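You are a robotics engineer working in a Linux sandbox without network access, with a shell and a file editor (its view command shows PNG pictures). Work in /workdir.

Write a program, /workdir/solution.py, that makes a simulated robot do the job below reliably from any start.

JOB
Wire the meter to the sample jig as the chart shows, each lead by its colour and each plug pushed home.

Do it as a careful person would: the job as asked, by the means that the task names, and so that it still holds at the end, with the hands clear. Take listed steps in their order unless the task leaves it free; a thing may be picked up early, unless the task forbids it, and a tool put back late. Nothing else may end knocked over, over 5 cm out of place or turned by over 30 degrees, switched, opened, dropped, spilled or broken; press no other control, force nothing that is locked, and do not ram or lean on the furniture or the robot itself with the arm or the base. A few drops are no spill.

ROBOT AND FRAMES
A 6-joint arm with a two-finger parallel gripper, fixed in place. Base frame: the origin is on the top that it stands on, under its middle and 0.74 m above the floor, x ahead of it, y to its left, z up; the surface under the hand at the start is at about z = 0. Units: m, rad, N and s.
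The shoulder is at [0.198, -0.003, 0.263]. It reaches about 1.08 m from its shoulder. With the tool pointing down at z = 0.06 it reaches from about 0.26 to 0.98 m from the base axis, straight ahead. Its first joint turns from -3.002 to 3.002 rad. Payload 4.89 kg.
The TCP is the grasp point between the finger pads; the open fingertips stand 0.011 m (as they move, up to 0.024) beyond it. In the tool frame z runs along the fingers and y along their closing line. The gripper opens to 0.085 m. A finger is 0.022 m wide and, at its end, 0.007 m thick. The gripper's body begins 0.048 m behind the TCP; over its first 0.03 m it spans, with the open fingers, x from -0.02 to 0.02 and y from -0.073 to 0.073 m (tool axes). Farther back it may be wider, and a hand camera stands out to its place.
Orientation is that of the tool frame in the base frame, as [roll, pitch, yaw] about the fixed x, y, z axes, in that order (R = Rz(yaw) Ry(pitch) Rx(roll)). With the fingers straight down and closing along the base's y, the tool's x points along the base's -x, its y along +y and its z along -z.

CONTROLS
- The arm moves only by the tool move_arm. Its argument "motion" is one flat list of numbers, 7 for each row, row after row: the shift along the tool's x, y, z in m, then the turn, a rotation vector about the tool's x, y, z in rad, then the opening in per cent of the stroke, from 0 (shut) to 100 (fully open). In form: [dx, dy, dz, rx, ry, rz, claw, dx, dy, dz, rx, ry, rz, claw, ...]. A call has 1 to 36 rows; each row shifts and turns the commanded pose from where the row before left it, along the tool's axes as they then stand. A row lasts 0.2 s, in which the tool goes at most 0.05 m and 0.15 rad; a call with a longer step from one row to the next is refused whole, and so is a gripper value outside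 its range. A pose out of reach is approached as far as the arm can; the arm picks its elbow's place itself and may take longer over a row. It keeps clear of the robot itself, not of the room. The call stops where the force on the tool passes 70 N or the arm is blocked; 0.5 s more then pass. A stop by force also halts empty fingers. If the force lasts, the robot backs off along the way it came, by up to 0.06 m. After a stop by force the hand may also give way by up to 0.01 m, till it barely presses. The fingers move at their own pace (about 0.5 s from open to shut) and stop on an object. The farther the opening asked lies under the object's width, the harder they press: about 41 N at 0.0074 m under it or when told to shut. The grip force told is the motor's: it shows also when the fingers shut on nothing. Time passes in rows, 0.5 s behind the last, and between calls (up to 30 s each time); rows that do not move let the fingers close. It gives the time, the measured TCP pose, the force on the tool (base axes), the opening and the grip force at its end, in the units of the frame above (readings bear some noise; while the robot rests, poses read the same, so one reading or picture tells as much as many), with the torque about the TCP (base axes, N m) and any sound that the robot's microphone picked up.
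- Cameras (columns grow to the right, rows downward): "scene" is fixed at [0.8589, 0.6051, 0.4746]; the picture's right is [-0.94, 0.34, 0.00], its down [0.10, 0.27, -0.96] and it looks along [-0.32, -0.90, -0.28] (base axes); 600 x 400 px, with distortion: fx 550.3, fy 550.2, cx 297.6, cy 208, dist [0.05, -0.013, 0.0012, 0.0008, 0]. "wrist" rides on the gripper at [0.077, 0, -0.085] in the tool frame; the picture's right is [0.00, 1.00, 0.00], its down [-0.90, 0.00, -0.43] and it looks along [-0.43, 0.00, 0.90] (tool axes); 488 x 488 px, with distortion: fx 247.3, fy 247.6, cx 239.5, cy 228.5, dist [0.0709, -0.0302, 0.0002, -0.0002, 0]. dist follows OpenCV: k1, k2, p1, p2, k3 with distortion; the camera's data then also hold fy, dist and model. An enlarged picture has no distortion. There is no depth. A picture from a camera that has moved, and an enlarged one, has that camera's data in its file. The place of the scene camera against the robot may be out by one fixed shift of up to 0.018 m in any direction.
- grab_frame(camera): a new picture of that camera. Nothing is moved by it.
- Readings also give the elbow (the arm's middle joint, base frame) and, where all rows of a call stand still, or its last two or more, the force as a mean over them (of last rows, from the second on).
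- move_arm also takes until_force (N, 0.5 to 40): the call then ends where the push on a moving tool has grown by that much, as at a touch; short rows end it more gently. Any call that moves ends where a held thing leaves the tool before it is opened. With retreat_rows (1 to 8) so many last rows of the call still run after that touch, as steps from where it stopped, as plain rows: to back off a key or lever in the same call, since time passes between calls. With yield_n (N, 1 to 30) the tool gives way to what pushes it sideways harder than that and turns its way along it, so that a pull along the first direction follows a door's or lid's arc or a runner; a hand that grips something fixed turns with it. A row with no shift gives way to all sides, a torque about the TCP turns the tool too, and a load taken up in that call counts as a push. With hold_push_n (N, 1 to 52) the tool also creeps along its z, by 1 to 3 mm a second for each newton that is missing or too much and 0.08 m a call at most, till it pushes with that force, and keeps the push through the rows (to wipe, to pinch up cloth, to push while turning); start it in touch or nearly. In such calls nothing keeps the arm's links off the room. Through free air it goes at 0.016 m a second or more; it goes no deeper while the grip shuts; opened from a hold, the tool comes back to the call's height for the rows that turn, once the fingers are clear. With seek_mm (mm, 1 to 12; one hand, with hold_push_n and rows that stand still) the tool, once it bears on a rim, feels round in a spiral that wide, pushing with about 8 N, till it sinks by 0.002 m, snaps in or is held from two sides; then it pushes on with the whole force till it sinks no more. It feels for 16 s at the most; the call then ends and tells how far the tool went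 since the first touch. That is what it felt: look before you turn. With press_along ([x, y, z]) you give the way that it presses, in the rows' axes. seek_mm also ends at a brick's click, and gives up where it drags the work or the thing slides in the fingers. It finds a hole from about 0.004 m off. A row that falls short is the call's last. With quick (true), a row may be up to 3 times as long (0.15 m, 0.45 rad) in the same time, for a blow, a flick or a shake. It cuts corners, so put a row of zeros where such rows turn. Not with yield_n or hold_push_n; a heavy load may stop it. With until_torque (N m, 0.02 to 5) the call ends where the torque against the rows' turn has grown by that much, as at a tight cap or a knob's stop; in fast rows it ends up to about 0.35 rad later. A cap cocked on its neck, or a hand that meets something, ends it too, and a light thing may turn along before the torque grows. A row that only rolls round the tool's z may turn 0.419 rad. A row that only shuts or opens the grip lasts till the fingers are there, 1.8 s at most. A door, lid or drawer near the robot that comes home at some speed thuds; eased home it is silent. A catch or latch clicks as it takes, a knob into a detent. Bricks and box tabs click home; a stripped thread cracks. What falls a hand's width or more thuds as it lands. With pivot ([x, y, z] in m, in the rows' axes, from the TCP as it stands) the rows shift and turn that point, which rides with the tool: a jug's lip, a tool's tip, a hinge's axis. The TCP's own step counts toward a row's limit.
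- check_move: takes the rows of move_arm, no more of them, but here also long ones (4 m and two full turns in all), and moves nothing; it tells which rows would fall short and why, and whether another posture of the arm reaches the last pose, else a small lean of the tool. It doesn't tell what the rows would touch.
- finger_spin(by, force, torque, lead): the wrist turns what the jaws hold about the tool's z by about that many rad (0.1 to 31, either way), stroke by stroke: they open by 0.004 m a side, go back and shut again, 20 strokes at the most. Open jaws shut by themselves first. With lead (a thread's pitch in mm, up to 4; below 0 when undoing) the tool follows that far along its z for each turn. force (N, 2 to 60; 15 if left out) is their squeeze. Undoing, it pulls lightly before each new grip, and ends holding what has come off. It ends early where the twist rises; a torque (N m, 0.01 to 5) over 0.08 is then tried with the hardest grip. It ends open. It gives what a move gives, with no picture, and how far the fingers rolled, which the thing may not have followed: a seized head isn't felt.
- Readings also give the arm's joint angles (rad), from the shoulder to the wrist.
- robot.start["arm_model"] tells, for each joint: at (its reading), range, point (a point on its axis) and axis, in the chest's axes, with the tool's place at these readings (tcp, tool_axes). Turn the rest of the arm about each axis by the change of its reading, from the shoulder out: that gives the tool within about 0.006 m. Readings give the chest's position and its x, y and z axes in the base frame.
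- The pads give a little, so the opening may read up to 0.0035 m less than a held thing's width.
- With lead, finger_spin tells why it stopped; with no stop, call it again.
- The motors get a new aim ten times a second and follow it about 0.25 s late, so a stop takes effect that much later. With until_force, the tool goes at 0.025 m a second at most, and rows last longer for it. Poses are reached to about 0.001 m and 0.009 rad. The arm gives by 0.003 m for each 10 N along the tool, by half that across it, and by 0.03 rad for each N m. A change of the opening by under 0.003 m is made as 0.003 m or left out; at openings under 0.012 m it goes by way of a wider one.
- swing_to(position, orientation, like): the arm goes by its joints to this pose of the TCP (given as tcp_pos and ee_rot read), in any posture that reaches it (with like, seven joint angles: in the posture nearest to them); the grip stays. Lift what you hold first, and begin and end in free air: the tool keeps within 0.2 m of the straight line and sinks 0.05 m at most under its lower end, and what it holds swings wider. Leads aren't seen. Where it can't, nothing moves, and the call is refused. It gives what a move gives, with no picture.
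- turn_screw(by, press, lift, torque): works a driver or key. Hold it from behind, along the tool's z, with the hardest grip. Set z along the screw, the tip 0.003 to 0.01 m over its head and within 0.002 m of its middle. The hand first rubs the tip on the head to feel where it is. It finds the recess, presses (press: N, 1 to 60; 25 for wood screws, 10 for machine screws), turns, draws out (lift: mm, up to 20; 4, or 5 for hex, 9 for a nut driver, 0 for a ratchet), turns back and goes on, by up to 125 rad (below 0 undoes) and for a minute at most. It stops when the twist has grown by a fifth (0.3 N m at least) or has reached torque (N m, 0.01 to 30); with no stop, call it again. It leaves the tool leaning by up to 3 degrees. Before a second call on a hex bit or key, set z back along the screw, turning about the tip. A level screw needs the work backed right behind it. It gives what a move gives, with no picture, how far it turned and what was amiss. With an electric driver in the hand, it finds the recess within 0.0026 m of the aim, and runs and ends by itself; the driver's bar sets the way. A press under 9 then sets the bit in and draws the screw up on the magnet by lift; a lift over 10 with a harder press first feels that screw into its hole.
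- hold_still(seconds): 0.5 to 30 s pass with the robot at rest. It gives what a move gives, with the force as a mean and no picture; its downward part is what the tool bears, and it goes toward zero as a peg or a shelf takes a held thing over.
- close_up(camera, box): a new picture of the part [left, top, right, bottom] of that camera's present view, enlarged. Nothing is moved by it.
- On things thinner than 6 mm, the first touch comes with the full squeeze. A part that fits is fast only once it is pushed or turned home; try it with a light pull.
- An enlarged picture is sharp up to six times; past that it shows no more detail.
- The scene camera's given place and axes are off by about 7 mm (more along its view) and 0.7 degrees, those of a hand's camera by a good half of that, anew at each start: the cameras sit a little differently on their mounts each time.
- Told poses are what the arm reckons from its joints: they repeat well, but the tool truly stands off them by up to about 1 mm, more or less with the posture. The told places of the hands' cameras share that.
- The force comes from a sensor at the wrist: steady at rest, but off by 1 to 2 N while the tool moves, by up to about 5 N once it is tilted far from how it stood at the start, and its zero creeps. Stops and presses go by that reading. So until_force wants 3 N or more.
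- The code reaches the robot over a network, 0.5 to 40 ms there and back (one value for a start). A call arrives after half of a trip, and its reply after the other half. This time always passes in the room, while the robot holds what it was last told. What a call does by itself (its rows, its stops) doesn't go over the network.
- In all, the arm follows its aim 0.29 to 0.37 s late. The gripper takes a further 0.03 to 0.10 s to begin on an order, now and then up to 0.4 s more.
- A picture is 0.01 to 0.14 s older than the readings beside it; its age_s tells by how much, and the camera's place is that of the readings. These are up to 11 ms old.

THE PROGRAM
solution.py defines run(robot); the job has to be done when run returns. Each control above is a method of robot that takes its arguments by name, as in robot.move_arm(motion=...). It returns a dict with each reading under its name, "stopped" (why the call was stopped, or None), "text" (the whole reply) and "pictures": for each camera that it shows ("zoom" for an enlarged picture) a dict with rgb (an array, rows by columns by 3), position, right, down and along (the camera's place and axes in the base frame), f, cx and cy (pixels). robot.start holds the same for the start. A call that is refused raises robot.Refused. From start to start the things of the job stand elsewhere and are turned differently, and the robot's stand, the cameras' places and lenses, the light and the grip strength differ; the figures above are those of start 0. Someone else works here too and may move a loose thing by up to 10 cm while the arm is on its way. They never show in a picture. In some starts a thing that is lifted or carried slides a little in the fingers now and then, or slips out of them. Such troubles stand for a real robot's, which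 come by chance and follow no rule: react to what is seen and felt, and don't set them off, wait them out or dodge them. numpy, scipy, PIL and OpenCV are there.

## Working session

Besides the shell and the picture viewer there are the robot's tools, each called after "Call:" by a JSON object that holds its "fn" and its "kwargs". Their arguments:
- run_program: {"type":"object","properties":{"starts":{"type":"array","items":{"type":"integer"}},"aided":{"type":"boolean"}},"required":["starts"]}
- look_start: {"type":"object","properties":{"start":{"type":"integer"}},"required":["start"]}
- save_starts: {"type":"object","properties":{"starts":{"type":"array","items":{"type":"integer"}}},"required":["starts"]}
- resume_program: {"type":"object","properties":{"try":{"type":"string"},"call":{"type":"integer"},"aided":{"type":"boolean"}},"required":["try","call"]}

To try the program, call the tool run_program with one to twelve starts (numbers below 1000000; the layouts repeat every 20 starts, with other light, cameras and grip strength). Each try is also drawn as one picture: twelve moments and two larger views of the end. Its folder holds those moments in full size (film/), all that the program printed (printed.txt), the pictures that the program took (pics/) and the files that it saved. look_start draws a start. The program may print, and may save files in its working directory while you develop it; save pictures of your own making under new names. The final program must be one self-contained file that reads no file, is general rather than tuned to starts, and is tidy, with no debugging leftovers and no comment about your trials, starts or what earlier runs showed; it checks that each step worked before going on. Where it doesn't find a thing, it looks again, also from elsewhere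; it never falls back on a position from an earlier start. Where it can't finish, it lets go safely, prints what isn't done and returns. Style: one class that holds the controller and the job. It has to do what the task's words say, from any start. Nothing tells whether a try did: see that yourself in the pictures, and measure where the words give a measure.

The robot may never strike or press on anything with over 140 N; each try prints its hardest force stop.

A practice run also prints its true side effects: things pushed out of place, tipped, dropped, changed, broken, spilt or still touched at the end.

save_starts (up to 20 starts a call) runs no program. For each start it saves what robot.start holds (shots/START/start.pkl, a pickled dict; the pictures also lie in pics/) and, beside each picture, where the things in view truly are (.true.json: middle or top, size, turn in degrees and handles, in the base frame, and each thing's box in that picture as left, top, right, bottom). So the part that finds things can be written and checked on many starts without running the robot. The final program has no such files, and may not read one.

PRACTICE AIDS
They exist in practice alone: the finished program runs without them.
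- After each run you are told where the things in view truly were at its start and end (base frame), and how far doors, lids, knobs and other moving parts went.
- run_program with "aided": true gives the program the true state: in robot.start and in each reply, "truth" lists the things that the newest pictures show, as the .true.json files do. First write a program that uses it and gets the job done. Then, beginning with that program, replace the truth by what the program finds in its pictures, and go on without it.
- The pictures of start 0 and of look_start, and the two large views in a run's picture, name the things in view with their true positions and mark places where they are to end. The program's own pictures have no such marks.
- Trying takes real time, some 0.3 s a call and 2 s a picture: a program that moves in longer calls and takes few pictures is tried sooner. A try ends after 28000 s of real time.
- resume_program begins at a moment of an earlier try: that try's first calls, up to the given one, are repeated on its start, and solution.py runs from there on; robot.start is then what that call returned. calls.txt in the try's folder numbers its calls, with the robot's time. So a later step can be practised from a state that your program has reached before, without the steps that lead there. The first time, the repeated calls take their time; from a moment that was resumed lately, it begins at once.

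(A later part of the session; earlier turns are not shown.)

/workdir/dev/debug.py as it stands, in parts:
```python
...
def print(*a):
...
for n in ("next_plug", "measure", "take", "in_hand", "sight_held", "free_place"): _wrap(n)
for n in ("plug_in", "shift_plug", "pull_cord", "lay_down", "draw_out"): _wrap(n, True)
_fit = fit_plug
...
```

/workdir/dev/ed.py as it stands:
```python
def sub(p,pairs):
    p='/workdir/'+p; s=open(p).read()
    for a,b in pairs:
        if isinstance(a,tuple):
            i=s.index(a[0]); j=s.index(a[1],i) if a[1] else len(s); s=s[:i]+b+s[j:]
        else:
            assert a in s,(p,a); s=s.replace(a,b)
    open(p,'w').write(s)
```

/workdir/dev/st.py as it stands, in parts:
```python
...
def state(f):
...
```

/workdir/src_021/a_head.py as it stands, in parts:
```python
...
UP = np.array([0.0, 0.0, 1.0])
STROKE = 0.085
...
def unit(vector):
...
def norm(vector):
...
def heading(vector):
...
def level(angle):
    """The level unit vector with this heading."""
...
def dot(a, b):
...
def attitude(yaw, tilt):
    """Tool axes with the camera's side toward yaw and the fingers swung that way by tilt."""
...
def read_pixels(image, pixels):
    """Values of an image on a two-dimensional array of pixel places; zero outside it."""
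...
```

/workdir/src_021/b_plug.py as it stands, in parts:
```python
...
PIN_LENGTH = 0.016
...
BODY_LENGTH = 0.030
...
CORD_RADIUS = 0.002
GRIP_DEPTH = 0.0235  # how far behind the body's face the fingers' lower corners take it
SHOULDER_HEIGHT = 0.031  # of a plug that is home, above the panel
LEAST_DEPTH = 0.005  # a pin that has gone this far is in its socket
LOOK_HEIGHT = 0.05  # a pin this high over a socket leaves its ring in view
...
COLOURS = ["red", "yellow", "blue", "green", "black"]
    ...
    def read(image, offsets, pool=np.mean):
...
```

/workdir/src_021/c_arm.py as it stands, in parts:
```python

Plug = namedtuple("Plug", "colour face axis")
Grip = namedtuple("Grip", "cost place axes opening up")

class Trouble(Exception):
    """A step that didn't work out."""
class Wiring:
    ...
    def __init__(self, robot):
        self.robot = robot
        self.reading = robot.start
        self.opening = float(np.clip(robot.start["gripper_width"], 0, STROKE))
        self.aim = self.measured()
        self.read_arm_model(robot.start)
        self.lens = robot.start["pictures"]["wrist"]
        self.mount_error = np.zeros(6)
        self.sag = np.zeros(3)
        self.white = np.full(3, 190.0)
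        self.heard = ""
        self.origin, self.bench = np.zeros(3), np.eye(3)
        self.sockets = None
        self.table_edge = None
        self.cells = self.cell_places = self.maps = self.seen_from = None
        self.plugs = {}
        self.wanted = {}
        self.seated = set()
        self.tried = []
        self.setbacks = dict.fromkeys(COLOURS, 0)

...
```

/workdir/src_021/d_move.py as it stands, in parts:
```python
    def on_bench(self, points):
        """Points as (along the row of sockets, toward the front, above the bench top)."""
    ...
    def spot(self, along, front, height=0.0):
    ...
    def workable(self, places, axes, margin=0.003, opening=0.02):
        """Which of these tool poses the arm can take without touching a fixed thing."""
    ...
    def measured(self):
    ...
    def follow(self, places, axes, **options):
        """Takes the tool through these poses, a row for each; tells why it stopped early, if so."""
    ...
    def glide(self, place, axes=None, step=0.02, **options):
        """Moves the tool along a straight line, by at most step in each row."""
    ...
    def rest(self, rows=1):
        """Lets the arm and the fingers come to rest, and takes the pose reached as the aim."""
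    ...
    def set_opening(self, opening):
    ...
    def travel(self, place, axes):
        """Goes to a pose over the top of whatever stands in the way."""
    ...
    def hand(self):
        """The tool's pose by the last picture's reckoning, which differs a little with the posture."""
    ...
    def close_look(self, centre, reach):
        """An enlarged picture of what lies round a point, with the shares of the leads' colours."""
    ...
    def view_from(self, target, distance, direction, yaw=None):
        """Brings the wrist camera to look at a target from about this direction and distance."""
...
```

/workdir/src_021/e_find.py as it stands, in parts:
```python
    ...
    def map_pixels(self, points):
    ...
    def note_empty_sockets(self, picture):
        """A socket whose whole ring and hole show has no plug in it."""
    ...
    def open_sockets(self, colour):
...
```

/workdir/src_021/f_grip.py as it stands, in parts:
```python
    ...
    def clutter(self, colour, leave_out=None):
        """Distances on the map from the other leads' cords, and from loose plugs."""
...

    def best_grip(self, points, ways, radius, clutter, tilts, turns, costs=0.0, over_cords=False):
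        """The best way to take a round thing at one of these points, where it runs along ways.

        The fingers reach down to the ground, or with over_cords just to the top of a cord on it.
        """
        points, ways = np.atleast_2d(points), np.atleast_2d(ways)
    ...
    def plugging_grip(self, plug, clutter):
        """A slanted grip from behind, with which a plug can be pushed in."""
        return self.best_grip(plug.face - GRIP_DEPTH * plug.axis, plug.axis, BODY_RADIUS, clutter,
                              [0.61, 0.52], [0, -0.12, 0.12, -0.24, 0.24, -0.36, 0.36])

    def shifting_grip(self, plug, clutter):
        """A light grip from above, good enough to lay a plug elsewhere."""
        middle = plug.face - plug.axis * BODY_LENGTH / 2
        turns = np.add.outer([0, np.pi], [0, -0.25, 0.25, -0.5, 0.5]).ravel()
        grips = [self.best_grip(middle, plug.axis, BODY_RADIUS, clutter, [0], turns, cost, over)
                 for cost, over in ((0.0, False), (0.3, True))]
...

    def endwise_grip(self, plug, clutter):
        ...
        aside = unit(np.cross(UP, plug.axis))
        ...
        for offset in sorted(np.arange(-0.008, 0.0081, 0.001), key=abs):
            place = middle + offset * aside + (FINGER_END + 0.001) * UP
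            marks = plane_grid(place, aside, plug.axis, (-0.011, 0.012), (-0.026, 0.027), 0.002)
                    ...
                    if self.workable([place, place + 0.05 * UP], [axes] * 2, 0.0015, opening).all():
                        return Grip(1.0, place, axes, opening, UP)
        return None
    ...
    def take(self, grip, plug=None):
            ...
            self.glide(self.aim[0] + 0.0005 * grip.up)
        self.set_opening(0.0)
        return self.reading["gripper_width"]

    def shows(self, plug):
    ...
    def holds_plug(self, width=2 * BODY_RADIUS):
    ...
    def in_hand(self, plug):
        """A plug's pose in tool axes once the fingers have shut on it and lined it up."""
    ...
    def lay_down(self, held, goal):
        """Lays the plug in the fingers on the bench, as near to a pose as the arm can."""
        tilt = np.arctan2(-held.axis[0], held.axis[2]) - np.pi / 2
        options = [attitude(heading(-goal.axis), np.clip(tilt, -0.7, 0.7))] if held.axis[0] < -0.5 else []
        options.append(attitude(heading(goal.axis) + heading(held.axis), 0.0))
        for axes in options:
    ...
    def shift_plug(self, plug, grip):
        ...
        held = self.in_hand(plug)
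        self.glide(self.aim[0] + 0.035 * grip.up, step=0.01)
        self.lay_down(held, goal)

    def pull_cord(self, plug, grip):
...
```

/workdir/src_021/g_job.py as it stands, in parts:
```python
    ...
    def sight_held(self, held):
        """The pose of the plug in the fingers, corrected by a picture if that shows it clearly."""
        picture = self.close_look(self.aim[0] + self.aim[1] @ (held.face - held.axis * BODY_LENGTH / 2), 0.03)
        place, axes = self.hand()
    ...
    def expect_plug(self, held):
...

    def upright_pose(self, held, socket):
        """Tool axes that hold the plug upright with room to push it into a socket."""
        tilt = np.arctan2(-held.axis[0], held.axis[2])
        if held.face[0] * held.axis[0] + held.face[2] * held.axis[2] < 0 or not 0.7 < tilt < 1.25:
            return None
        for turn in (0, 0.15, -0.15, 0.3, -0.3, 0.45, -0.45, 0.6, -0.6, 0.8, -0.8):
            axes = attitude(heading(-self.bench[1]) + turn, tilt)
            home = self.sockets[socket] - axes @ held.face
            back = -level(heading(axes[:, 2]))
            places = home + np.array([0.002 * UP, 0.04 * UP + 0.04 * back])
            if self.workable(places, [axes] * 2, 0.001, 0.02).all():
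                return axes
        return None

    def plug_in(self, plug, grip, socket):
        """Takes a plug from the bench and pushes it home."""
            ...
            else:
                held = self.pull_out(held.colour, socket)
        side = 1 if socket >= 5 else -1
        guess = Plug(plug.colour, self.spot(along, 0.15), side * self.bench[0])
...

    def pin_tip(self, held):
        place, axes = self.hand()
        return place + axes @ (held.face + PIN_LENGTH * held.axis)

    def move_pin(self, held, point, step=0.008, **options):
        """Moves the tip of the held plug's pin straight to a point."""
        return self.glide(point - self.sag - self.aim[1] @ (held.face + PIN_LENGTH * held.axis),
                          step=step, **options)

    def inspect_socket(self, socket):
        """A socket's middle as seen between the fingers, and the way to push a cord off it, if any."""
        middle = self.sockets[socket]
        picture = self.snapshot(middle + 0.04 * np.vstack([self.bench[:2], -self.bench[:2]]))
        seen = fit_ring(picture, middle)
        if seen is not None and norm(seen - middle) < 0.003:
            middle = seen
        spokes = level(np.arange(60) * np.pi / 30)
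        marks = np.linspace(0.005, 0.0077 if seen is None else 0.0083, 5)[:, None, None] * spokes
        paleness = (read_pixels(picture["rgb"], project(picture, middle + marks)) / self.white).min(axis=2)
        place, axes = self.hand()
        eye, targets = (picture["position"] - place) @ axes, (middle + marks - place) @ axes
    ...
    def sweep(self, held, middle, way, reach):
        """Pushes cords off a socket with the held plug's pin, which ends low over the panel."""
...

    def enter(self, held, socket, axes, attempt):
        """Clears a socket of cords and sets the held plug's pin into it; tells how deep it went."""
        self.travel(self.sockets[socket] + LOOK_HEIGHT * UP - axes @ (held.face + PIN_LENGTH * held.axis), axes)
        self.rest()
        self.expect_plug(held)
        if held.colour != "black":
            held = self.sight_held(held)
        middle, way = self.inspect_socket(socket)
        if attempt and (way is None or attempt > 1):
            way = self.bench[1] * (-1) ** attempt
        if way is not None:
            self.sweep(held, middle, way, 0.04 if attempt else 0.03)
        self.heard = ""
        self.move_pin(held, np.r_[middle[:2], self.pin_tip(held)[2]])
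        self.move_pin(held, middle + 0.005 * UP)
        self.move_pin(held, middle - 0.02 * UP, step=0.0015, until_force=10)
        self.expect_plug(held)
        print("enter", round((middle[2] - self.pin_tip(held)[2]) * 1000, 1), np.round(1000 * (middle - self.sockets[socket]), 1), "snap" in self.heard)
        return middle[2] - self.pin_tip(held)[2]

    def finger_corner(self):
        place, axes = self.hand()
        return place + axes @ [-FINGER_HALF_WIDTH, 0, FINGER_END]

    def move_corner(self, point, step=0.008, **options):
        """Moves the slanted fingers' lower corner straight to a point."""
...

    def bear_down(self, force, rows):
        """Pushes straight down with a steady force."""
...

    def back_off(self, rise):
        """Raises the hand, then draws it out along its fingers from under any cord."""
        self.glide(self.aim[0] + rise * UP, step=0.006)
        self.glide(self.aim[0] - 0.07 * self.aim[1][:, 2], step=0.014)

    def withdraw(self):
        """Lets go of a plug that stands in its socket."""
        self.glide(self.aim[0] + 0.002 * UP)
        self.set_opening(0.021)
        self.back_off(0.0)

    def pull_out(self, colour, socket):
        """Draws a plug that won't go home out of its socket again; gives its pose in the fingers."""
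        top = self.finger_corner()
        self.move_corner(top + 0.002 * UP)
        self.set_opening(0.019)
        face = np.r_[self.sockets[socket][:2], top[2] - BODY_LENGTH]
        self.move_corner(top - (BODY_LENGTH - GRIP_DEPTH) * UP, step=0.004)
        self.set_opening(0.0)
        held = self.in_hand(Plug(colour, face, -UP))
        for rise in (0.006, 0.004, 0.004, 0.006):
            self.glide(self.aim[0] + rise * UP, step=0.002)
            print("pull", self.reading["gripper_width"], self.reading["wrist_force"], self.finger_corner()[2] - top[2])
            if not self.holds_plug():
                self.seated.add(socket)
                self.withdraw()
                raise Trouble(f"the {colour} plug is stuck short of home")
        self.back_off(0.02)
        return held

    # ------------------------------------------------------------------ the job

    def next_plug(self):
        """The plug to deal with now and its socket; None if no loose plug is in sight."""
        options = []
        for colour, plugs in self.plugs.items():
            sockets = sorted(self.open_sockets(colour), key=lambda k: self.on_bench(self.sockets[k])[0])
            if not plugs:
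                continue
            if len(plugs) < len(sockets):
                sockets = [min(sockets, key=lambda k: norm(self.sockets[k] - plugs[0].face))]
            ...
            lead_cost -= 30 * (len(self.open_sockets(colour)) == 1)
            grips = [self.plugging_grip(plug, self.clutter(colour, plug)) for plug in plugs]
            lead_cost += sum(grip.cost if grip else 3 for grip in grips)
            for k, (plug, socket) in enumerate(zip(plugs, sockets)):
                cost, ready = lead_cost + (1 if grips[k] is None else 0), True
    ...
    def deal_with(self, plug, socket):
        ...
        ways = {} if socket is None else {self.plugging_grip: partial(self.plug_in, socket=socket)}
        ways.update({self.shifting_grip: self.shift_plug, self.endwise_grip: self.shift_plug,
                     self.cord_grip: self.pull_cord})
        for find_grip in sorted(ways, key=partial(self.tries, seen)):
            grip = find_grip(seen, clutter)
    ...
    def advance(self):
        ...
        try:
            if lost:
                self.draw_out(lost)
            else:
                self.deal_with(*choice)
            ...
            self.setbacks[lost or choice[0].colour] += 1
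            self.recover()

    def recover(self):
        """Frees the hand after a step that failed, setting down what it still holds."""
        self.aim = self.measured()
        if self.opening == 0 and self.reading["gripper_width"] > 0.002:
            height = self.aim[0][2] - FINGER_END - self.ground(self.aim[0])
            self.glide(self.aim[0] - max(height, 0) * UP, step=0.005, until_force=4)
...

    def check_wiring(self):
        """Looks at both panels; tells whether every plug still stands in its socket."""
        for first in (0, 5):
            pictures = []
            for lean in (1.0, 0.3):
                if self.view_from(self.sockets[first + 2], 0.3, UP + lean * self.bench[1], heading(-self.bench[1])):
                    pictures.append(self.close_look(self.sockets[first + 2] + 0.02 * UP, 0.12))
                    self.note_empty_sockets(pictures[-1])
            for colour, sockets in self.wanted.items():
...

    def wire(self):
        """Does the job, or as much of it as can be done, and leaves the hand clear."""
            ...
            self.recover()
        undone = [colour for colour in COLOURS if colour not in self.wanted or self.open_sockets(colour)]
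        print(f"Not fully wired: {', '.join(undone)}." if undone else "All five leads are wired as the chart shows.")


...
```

```bash
cd /workdir && cat > dev/e30.py <<'EOF'
from ed import sub
sub('src/g_job.py', [
(("    def upright_pose(", "    def plug_in("), '''    def upright_pose(self, held, socket):
        """Tool axes that hold the plug upright with room to push it into a socket."""
        if held.face[0] * held.axis[0] + held.face[2] * held.axis[2] < 0 or not 0.7 < held.slant < 1.25:
            return None
        for turn in (0, 0.15, -0.15, 0.3, -0.3, 0.45, -0.45, 0.6, -0.6, 0.8, -0.8):
            axes = attitude(heading(-self.bench[1]) + turn, held.slant)
            home = self.sockets[socket] - axes @ held.face
            back = -level(heading(axes[:, 2]))
            places = home + np.array([0.002 * UP, 0.04 * UP + 0.04 * back])
            if self.workable(places, [axes] * 2, 0.001, 0.02).all():
                return axes
        return None

'''),
('''                held = self.pull_out(held.colour, socket)
''', '''                held = self.pull_out(held.colour, socket, depth)
'''),
(("    def pin_tip(", "    def inspect_socket("), '''    def pin_tip(self, held):
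        place, axes = self.hand()
        return place + axes @ held.tip

    def move_pin(self, held, point, step=0.008, **options):
        """Moves the tip of the held plug's pin straight to a point."""
        return self.glide(point - self.sag - self.aim[1] @ held.tip, step=step, **options)

    def straighten(self, held):
        """Sights the held plug over a panel and stands it upright; a black one doesn't show there."""
        self.expect_plug(held)
        if held.colour == "black":
            return held
        held = self.sight_held(held)
        tilt = np.arccos(-self.aim[1][2, 2])
        axes = attitude(heading(self.aim[1][:, 2]), np.clip(held.slant, tilt - 0.12, tilt + 0.06))
        self.glide(self.aim[0] + (self.aim[1] - axes) @ held.tip, axes)
        return held

'''),
(("    def enter(", "    def finger_corner("), '''    def enter(self, held, socket, axes, attempt):
        """Clears a socket of cords and sets the held plug's pin into it; tells how deep it went."""
        self.travel(self.sockets[socket] + LOOK_HEIGHT * UP - axes @ held.tip, axes)
        self.rest()
        middle, way = self.inspect_socket(socket)
        held = self.straighten(held)
        if attempt and (way is None or attempt > 1):
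            way = self.bench[1] * (-1) ** attempt
        if way is not None:
            self.sweep(held, middle, way, 0.04 if attempt else 0.03)
            held = self.straighten(held)
        self.heard = ""
        self.move_pin(held, np.r_[middle[:2], self.pin_tip(held)[2]])
        self.move_pin(held, middle + 0.005 * UP)
        for force, step in ((10, 0.0015), (16, 0.0007)):
            self.move_pin(held, middle - 0.02 * UP, step=step, until_force=force)
            self.expect_plug(held)
            depth = middle[2] - self.pin_tip(held)[2]
            print("enter", force, round(depth * 1000, 1), np.round(1000 * (middle - self.sockets[socket]), 1), "snap" in self.heard)
            if not 0.002 < depth < 1.5 * LEAST_DEPTH:
                break
        return depth

'''),
(("    def bear_down(", "    def back_off("), '''    def bear_down(self, force, rows, lean=0.0):
        """Pushes down with a steady force; leaning ahead makes up for the way that the arm gives."""
        axes = self.aim[1]
        way = unit(lean * level(heading(axes[:, 2])) - UP)
        self.follow([self.aim[0]] * rows, [axes] * rows, hold_push_n=force,
                    press_along=[float(x) for x in way @ axes])
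        self.aim = self.measured()[0], axes

    def feel_shoulder(self, socket, height):
        """Sets the fingers on the shoulder of a plug that stands about this far short of home; gives how far."""
        shoulder = self.sockets[socket] + SHOULDER_HEIGHT * UP
        ahead = level(heading(self.aim[1][:, 2]))
        for rise in (0.004, 0.008, 0.012, 0.016):
            self.set_opening(0.019)
            corner = self.finger_corner()
            corner += ahead * (dot(shoulder - corner, ahead) + 0.001)
            self.move_corner(np.r_[corner[:2], shoulder[2] + height + rise])
            self.set_opening(SLEEVE_OPENING)
            if not self.holds_plug():
                break
        self.bear_down(5, 3)
        print("touch", rise, self.reading["gripper_width"], round((self.finger_corner()[2] - shoulder[2]) * 1000, 1), self.reading["wrist_force"])
        return self.finger_corner()[2] - shoulder[2]

    def press_home(self, socket, depth):
        """Presses on the shoulder of a plug that stands in its socket; tells whether it is home."""
        height = PIN_LENGTH - depth
        for _ in range(2):
            height = self.feel_shoulder(socket, height)
            self.set_opening(0.0)
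            for force in (32, 50, 3):
                self.bear_down(force, 6, 0.2)
                standing = self.finger_corner()[2] - self.sockets[socket][2] - SHOULDER_HEIGHT
                print("press", force, self.reading["gripper_width"], round(standing * 1000, 1), self.reading["wrist_force"], "snap" in self.heard)
            if "snap" in self.heard and abs(standing) < 0.0018:
                return True
            self.move_corner(self.finger_corner() + 0.002 * UP)
        return False

'''),
(("    def back_off(", "    # ------------------------------------------------------------------ the job"), '''    def back_off(self, rise):
        """Raises the hand, then draws it out along its fingers from under any cord."""
        self.glide(self.aim[0] + rise * UP, step=0.006)
        self.glide(self.aim[0] - (0.1 - rise) * self.aim[1][:, 2], step=0.014)

    def withdraw(self):
        """Lets go of a plug that stands in its socket."""
        self.glide(self.aim[0] + 0.002 * UP)
        self.set_opening(0.021)
        self.back_off(0.0)

    def pull_out(self, colour, socket, depth):
        """Draws a plug that won't go home out of its socket again; gives its pose in the fingers."""
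        self.feel_shoulder(socket, PIN_LENGTH - depth)
        top = self.finger_corner()
        self.move_corner(top + 0.002 * UP)
        self.set_opening(0.019)
        face = np.r_[self.sockets[socket][:2], top[2] - BODY_LENGTH]
        self.move_corner(top - (BODY_LENGTH - GRIP_DEPTH) * UP, step=0.004)
        self.set_opening(0.0)
        held = self.in_hand(Plug(colour, face, -UP))
        for rise in (0.006, 0.004, 0.004, 0.006):
            self.glide(self.aim[0] + rise * UP, step=0.002)
            print("pull", self.reading["gripper_width"], self.reading["wrist_force"], self.finger_corner()[2] - top[2])
            if not self.holds_plug():
                self.seated.add(socket)
                self.doubtful.add(colour)
                self.withdraw()
                raise Trouble(f"the {colour} plug sticks fast but may be short of home")
        self.back_off(0.02)
        return held

    def shake_off(self):
        """Opens the hand and tips it to both sides, low over the bench, so that no cord stays on it."""
        place = self.spot(np.clip(self.on_bench(self.aim[0])[0], -0.2, 0.2), 0.16, 0.17)
        rolls = Rotation.from_rotvec(np.outer(np.linspace(-0.8, 0.8, 17), [1, 0, 0])).as_matrix()
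        tipped = attitude(heading(-self.bench[1]), 0.0) @ rolls
        tipped = tipped[self.workable([place] * len(tipped), tipped, 0.01)]
        if len(tipped):
            self.travel(place, tipped[len(tipped) // 2])
            self.opening = STROKE
            for axes in tipped[[0, -1]]:
                self.glide(place, axes)
                self.rest(2)
            self.opening = 0.021

'''),
('''        ways.update({self.shifting_grip: self.shift_plug, self.endwise_grip: self.shift_plug,
                     self.cord_grip: self.pull_cord})
''', '''        if self.lies_under_cord(seen, clutter):
            ways = {self.cord_grip: self.pull_cord, **ways}
        ways.update({self.shifting_grip: self.shift_plug, self.endwise_grip: self.shift_plug,
                     self.cord_grip: self.pull_cord})
'''),
('''            grips = [self.plugging_grip(plug, self.clutter(colour, plug)) for plug in plugs]
            lead_cost += sum(grip.cost if grip else 3 for grip in grips)
''', '''            clutters = [self.clutter(colour, plug) for plug in plugs]
            grips = list(map(self.plugging_grip, plugs, clutters))
            lead_cost += sum(grip.cost if grip else 3 for grip in grips)
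            lead_cost += 35 * any(map(self.lies_under_cord, plugs, clutters))
'''),
('''            self.recover()

    def recover(self):''', '''            self.recover()
        self.shake_off()

    def recover(self):'''),
('''        if self.opening == 0 and self.reading["gripper_width"] > 0.002:
''', '''        if self.reading["gripper_width"] > self.opening + 0.0015:
'''),
(("    def check_wiring(", "    def wire("), '''    def check_wiring(self):
        """Looks at both panels; tells whether every socket still has its plug."""
        for middle in self.sockets[[2, 7]]:
            if self.view_from(middle, 0.3, UP + 0.3 * self.bench[1], heading(-self.bench[1])):
                self.note_empty_sockets(self.close_look(middle, 0.12))
        return len(self.seated) == len(self.sockets)

'''),
('''        undone = [colour for colour in COLOURS if colour not in self.wanted or self.open_sockets(colour)]
''', '''        undone = [colour for colour in COLOURS
                  if colour not in self.wanted or self.open_sockets(colour) or colour in self.doubtful]
'''),
])
sub('src/c_arm.py', [
('''Plug = namedtuple("Plug", "colour face axis")
''', '''class Plug(namedtuple("Plug", "colour face axis")):
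    """A plug's pose: the middle of its body's face and the way that its pin points."""

    @property
    def middle(self):
        return self.face - self.axis * BODY_LENGTH / 2

    @property
    def tip(self):
        return self.face + self.axis * PIN_LENGTH

    @property
    def slant(self):
        """For a pose in tool axes: the angle between the pin and the fingers."""
        return np.arctan2(-self.axis[0], self.axis[2])


'''),
('''        self.seated = set()
''', '''        self.seated = set()
        self.doubtful = set()
'''),
])
sub('src/b_plug.py', [
('''GRIP_DEPTH = ''', '''SLEEVE_OPENING = 0.0092  # fingers this far apart pass the sleeve but not the body
GRIP_DEPTH = '''),
])
sub('src/f_grip.py', [
('''    def best_grip(''', '''    def lies_under_cord(self, plug, clutter):
        """Whether another lead's cord runs across a plug's body, and would be lifted with it."""
        spine = np.linspace(plug.middle + 0.01 * plug.axis, plug.middle - 0.02 * plug.axis, 16)
        return read_pixels(clutter[0], self.map_pixels(spine[None])).min() < 0.0005

    def best_grip('''),
('''        """A slanted grip from behind, with which a plug can be pushed in."""
''', '''        """A slanted grip from behind, with which a plug can be pushed in without winding its cord round the hand."""
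        if dot(plug.axis, self.bench[1]) < -0.5:
            return None
'''),
('''        self.glide(self.aim[0] + 0.035 * grip.up, step=0.01)
        self.lay_down(held, goal)
''', '''        if self.glide(self.aim[0] + 0.035 * grip.up, step=0.007):
            raise Trouble(f"the {plug.colour} plug slipped out")
        self.lay_down(held, goal)
'''),
('''        tilt = np.arctan2(-held.axis[0], held.axis[2]) - np.pi / 2
        options = [attitude(heading(-goal.axis), np.clip(tilt, -0.7, 0.7))] if held.axis[0] < -0.5 else []
''', '''        tilt = np.clip(held.slant - np.pi / 2, -0.7, 0.7)
        options = [attitude(heading(-goal.axis), tilt)] if held.axis[0] < -0.5 else []
'''),
('''        self.set_opening(0.0)
        return self.reading["gripper_width"]
''', '''        self.set_opening(0.0 if grip.opening < BODY_LENGTH else BODY_LENGTH - 0.0025)
        return self.reading["gripper_width"]
'''),
])
import re
for f in ('e_find','f_grip','g_job'):
    p='/workdir/src/%s.py'%f; s=open(p).read()
    s=s.replace("plug.face - plug.axis * BODY_LENGTH / 2","plug.middle").replace("(held.face - held.axis * BODY_LENGTH / 2)","held.middle")
    open(p,'w').write(s)
EOF
cd dev && python e30.py && cd .. && grep -n "plug.middle\|held.middle" src/*.py; python - <<'EOF'
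import numpy as np
for t in (0,.12,.24,.36,.25,.5):
    s=abs(np.tan(t)); print(t,(0.013+0.0065)*np.hypot(1,s)+0.016*s)
EOF
```

```text
src/e_find.py:222:        middles = [self.map_pixels(plug.middle) for plug in self.plugs[colour]]
src/e_find.py:227:        middle = plug.middle
src/f_grip.py:23:        spine = np.linspace(plug.middle + 0.01 * plug.axis, plug.middle - 0.02 * plug.axis, 16)
src/f_grip.py:77:        middle = plug.middle
src/f_grip.py:85:        middle = plug.middle
src/f_grip.py:134:        picture = self.close_look(plug.middle, 0.03)
src/g_job.py:6:        picture = self.close_look(self.aim[0] + self.aim[1] @ held.middle, 0.03)
0 0.0195
0.12 0.02157051675744578
0.24 0.023990868910879443
0.36 0.026858075694304838
0.25 0.024211128707232105
0.5 0.03096097142032935
```

```bash
cd /workdir && cat > dev/e31.py <<'EOF'
from ed import sub
sub('src/c_arm.py', [('''Grip = namedtuple("Grip", "cost place axes opening up")''', '''Grip = namedtuple("Grip", "cost place axes opening up shut", defaults=[0.0])''')])
sub('src/f_grip.py', [
('''        self.set_opening(0.0 if grip.opening < BODY_LENGTH else BODY_LENGTH - 0.0025)
''', '''        self.set_opening(grip.shut)
'''),
('''return Grip(1.0, place, axes, opening, UP)''', '''return Grip(1.0, place, axes, opening, UP, BODY_LENGTH - 0.0025)'''),
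('''        middle = plug.middle
        turns =''', '''        turns ='''),
('''self.best_grip(middle, plug.axis,''', '''self.best_grip(plug.middle, plug.axis,'''),
('''        middle = plug.middle
        aside =''', '''        aside ='''),
('''place = middle + offset''', '''place = plug.middle + offset'''),
])
sub('src/g_job.py', [
('''        if self.reading["gripper_width"] > self.opening + 0.0015:
''', '''        if self.opening + 0.0015 < self.reading["gripper_width"] < BODY_LENGTH + 0.002:
'''),
(('''        try:
            if lost:
''', '''    def recover(self):'''), '''        if not (self.attempt(self.draw_out, lost) if lost else self.attempt(self.deal_with, *choice)):
            self.setbacks[lost or choice[0].colour] += 1
        self.attempt(self.shake_off)

    def attempt(self, step, *arguments):
        """Does a step and tells whether it worked; frees the hand if it didn't."""
        try:
            step(*arguments)
        except (Trouble, self.robot.Refused) as trouble:
            print(f"Setback: {trouble}.")
            self.recover()
            return False
        return True

'''),
])
EOF
cd dev && python e31.py && cd .. && cat > dev/t13.py <<'EOF'
exec(open('/workdir/dev/st.py').read())
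import os
seen=set()
for d in sorted(glob.glob('/workdir/runs/02[01]_start*'))+sorted(glob.glob('/workdir/runs/019_start*')):
    n=int(d.split('start')[1])%20
    fs=sorted(glob.glob(d+'/state_*.z'))
    if not fs: continue
    und=[]
    for f in fs:
        w=state(f[len('/workdir/runs/'):-2])
        if w.seen is None: continue
        c=w.clutter(w.seen.colour,w.seen)
        if w.lies_under_cord(w.seen,c): und.append((os.path.basename(f)[6:9],w.seen.colour))
    out=[]
    for along in (-0.2,0,0.2):
        place=w.spot(along,0.16,0.17)
        rolls=np.linspace(-0.8,0.8,17)
        t=attitude(heading(-w.bench[1]),0.0)@Rotation.from_rotvec(np.outer(rolls,[1,0,0])).as_matrix()
        g=w.workable([place]*17,t,0.01); out.append(''.join('#' if x else '.' for x in g))
    print(os.path.basename(d),*out,len(fs),und)
EOF
python dev/t13.py
```

```text
021_start20 .....############ ################# ################# 13 []
021_start21 ....############# ################# ################# 11 []
021_start22 ....############# ################# ################# 14 [('384', 'black')]
021_start24 .....############ ################# ################# 15 []
021_start26 ################# ################# ################# 15 []
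021_start27 ..############### ################# ################# 13 []
021_start28 ....############# ################# ################# 10 []
021_start31 ....############# ################# ################# 13 []
021_start32 ...############## ################# ################# 14 []
021_start36 ....############# ################# ################# 12 []
021_start38 .....############ ################# ################# 11 []
021_start39 ....############# ################# ################# 12 []
019_start0 .....############ ################# ################# 1 []
019_start1 ....############# ################# ################# 1 []
019_start11 ....############# ################# ################# 1 []
019_start16 ....############# ################# ################# 1 []
019_start7 ..############### ################# ################# 1 []
```

```bash
cd /workdir && cat > dev/e32.py <<'EOF'
from ed import sub
sub('src/g_job.py', [
(('''        place = self.spot(np.clip(self.on_bench(self.aim[0])[0], -0.2, 0.2), 0.16, 0.17)
''', '''    # ------------------------------------------------------------------ the job'''), '''        rolls = Rotation.from_rotvec(np.outer(np.linspace(-0.8, 0.8, 9), [1, 0, 0])).as_matrix()
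        tipped = attitude(heading(-self.bench[1]), 0.0) @ rolls
        places = self.spot(np.linspace(-0.25, 0.25, 21), 0.16, 0.17)
        for place in places[np.argsort(norm(places - self.aim[0]))]:
            if self.workable([place] * len(tipped), tipped, 0.01).all():
                self.travel(place, tipped[4])
                self.opening = STROKE
                for axes in tipped[[0, -1]]:
                    self.glide(place, axes)
                    self.rest(2)
                self.opening = 0.021
                return

''')])
EOF
cd dev && python e32.py && cd .. && cat dev/lim.py && sed -i 's/^for n in ("plug_in", "shift_plug", "pull_cord", "lay_down", "draw_out"): _wrap(n, True)/for n in ("plug_in", "shift_plug", "pull_cord", "lay_down", "draw_out"): _wrap(n, True)\n_shake = Wiring.shake_off\ndef shake_off(w):\n    a = w.snapshot()["rgb"]; _shake(w); cv2.imwrite("shake_%03d.jpg" % STATE["n"], np.hstack([a, w.snapshot()["rgb"]])[..., ::-1])\nWiring.shake_off = shake_off/' dev/debug.py && echo 'LIMIT=1600; SETBACKS=6' > dev/lim.py && ./build.sh dev dev/lim.py && python -m pyflakes src/g_job.py 2>/dev/null | grep -v undefined | head; cp -r src src_024
```

```text
LIMIT=1300; SETBACKS=5
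1636 solution.py
```

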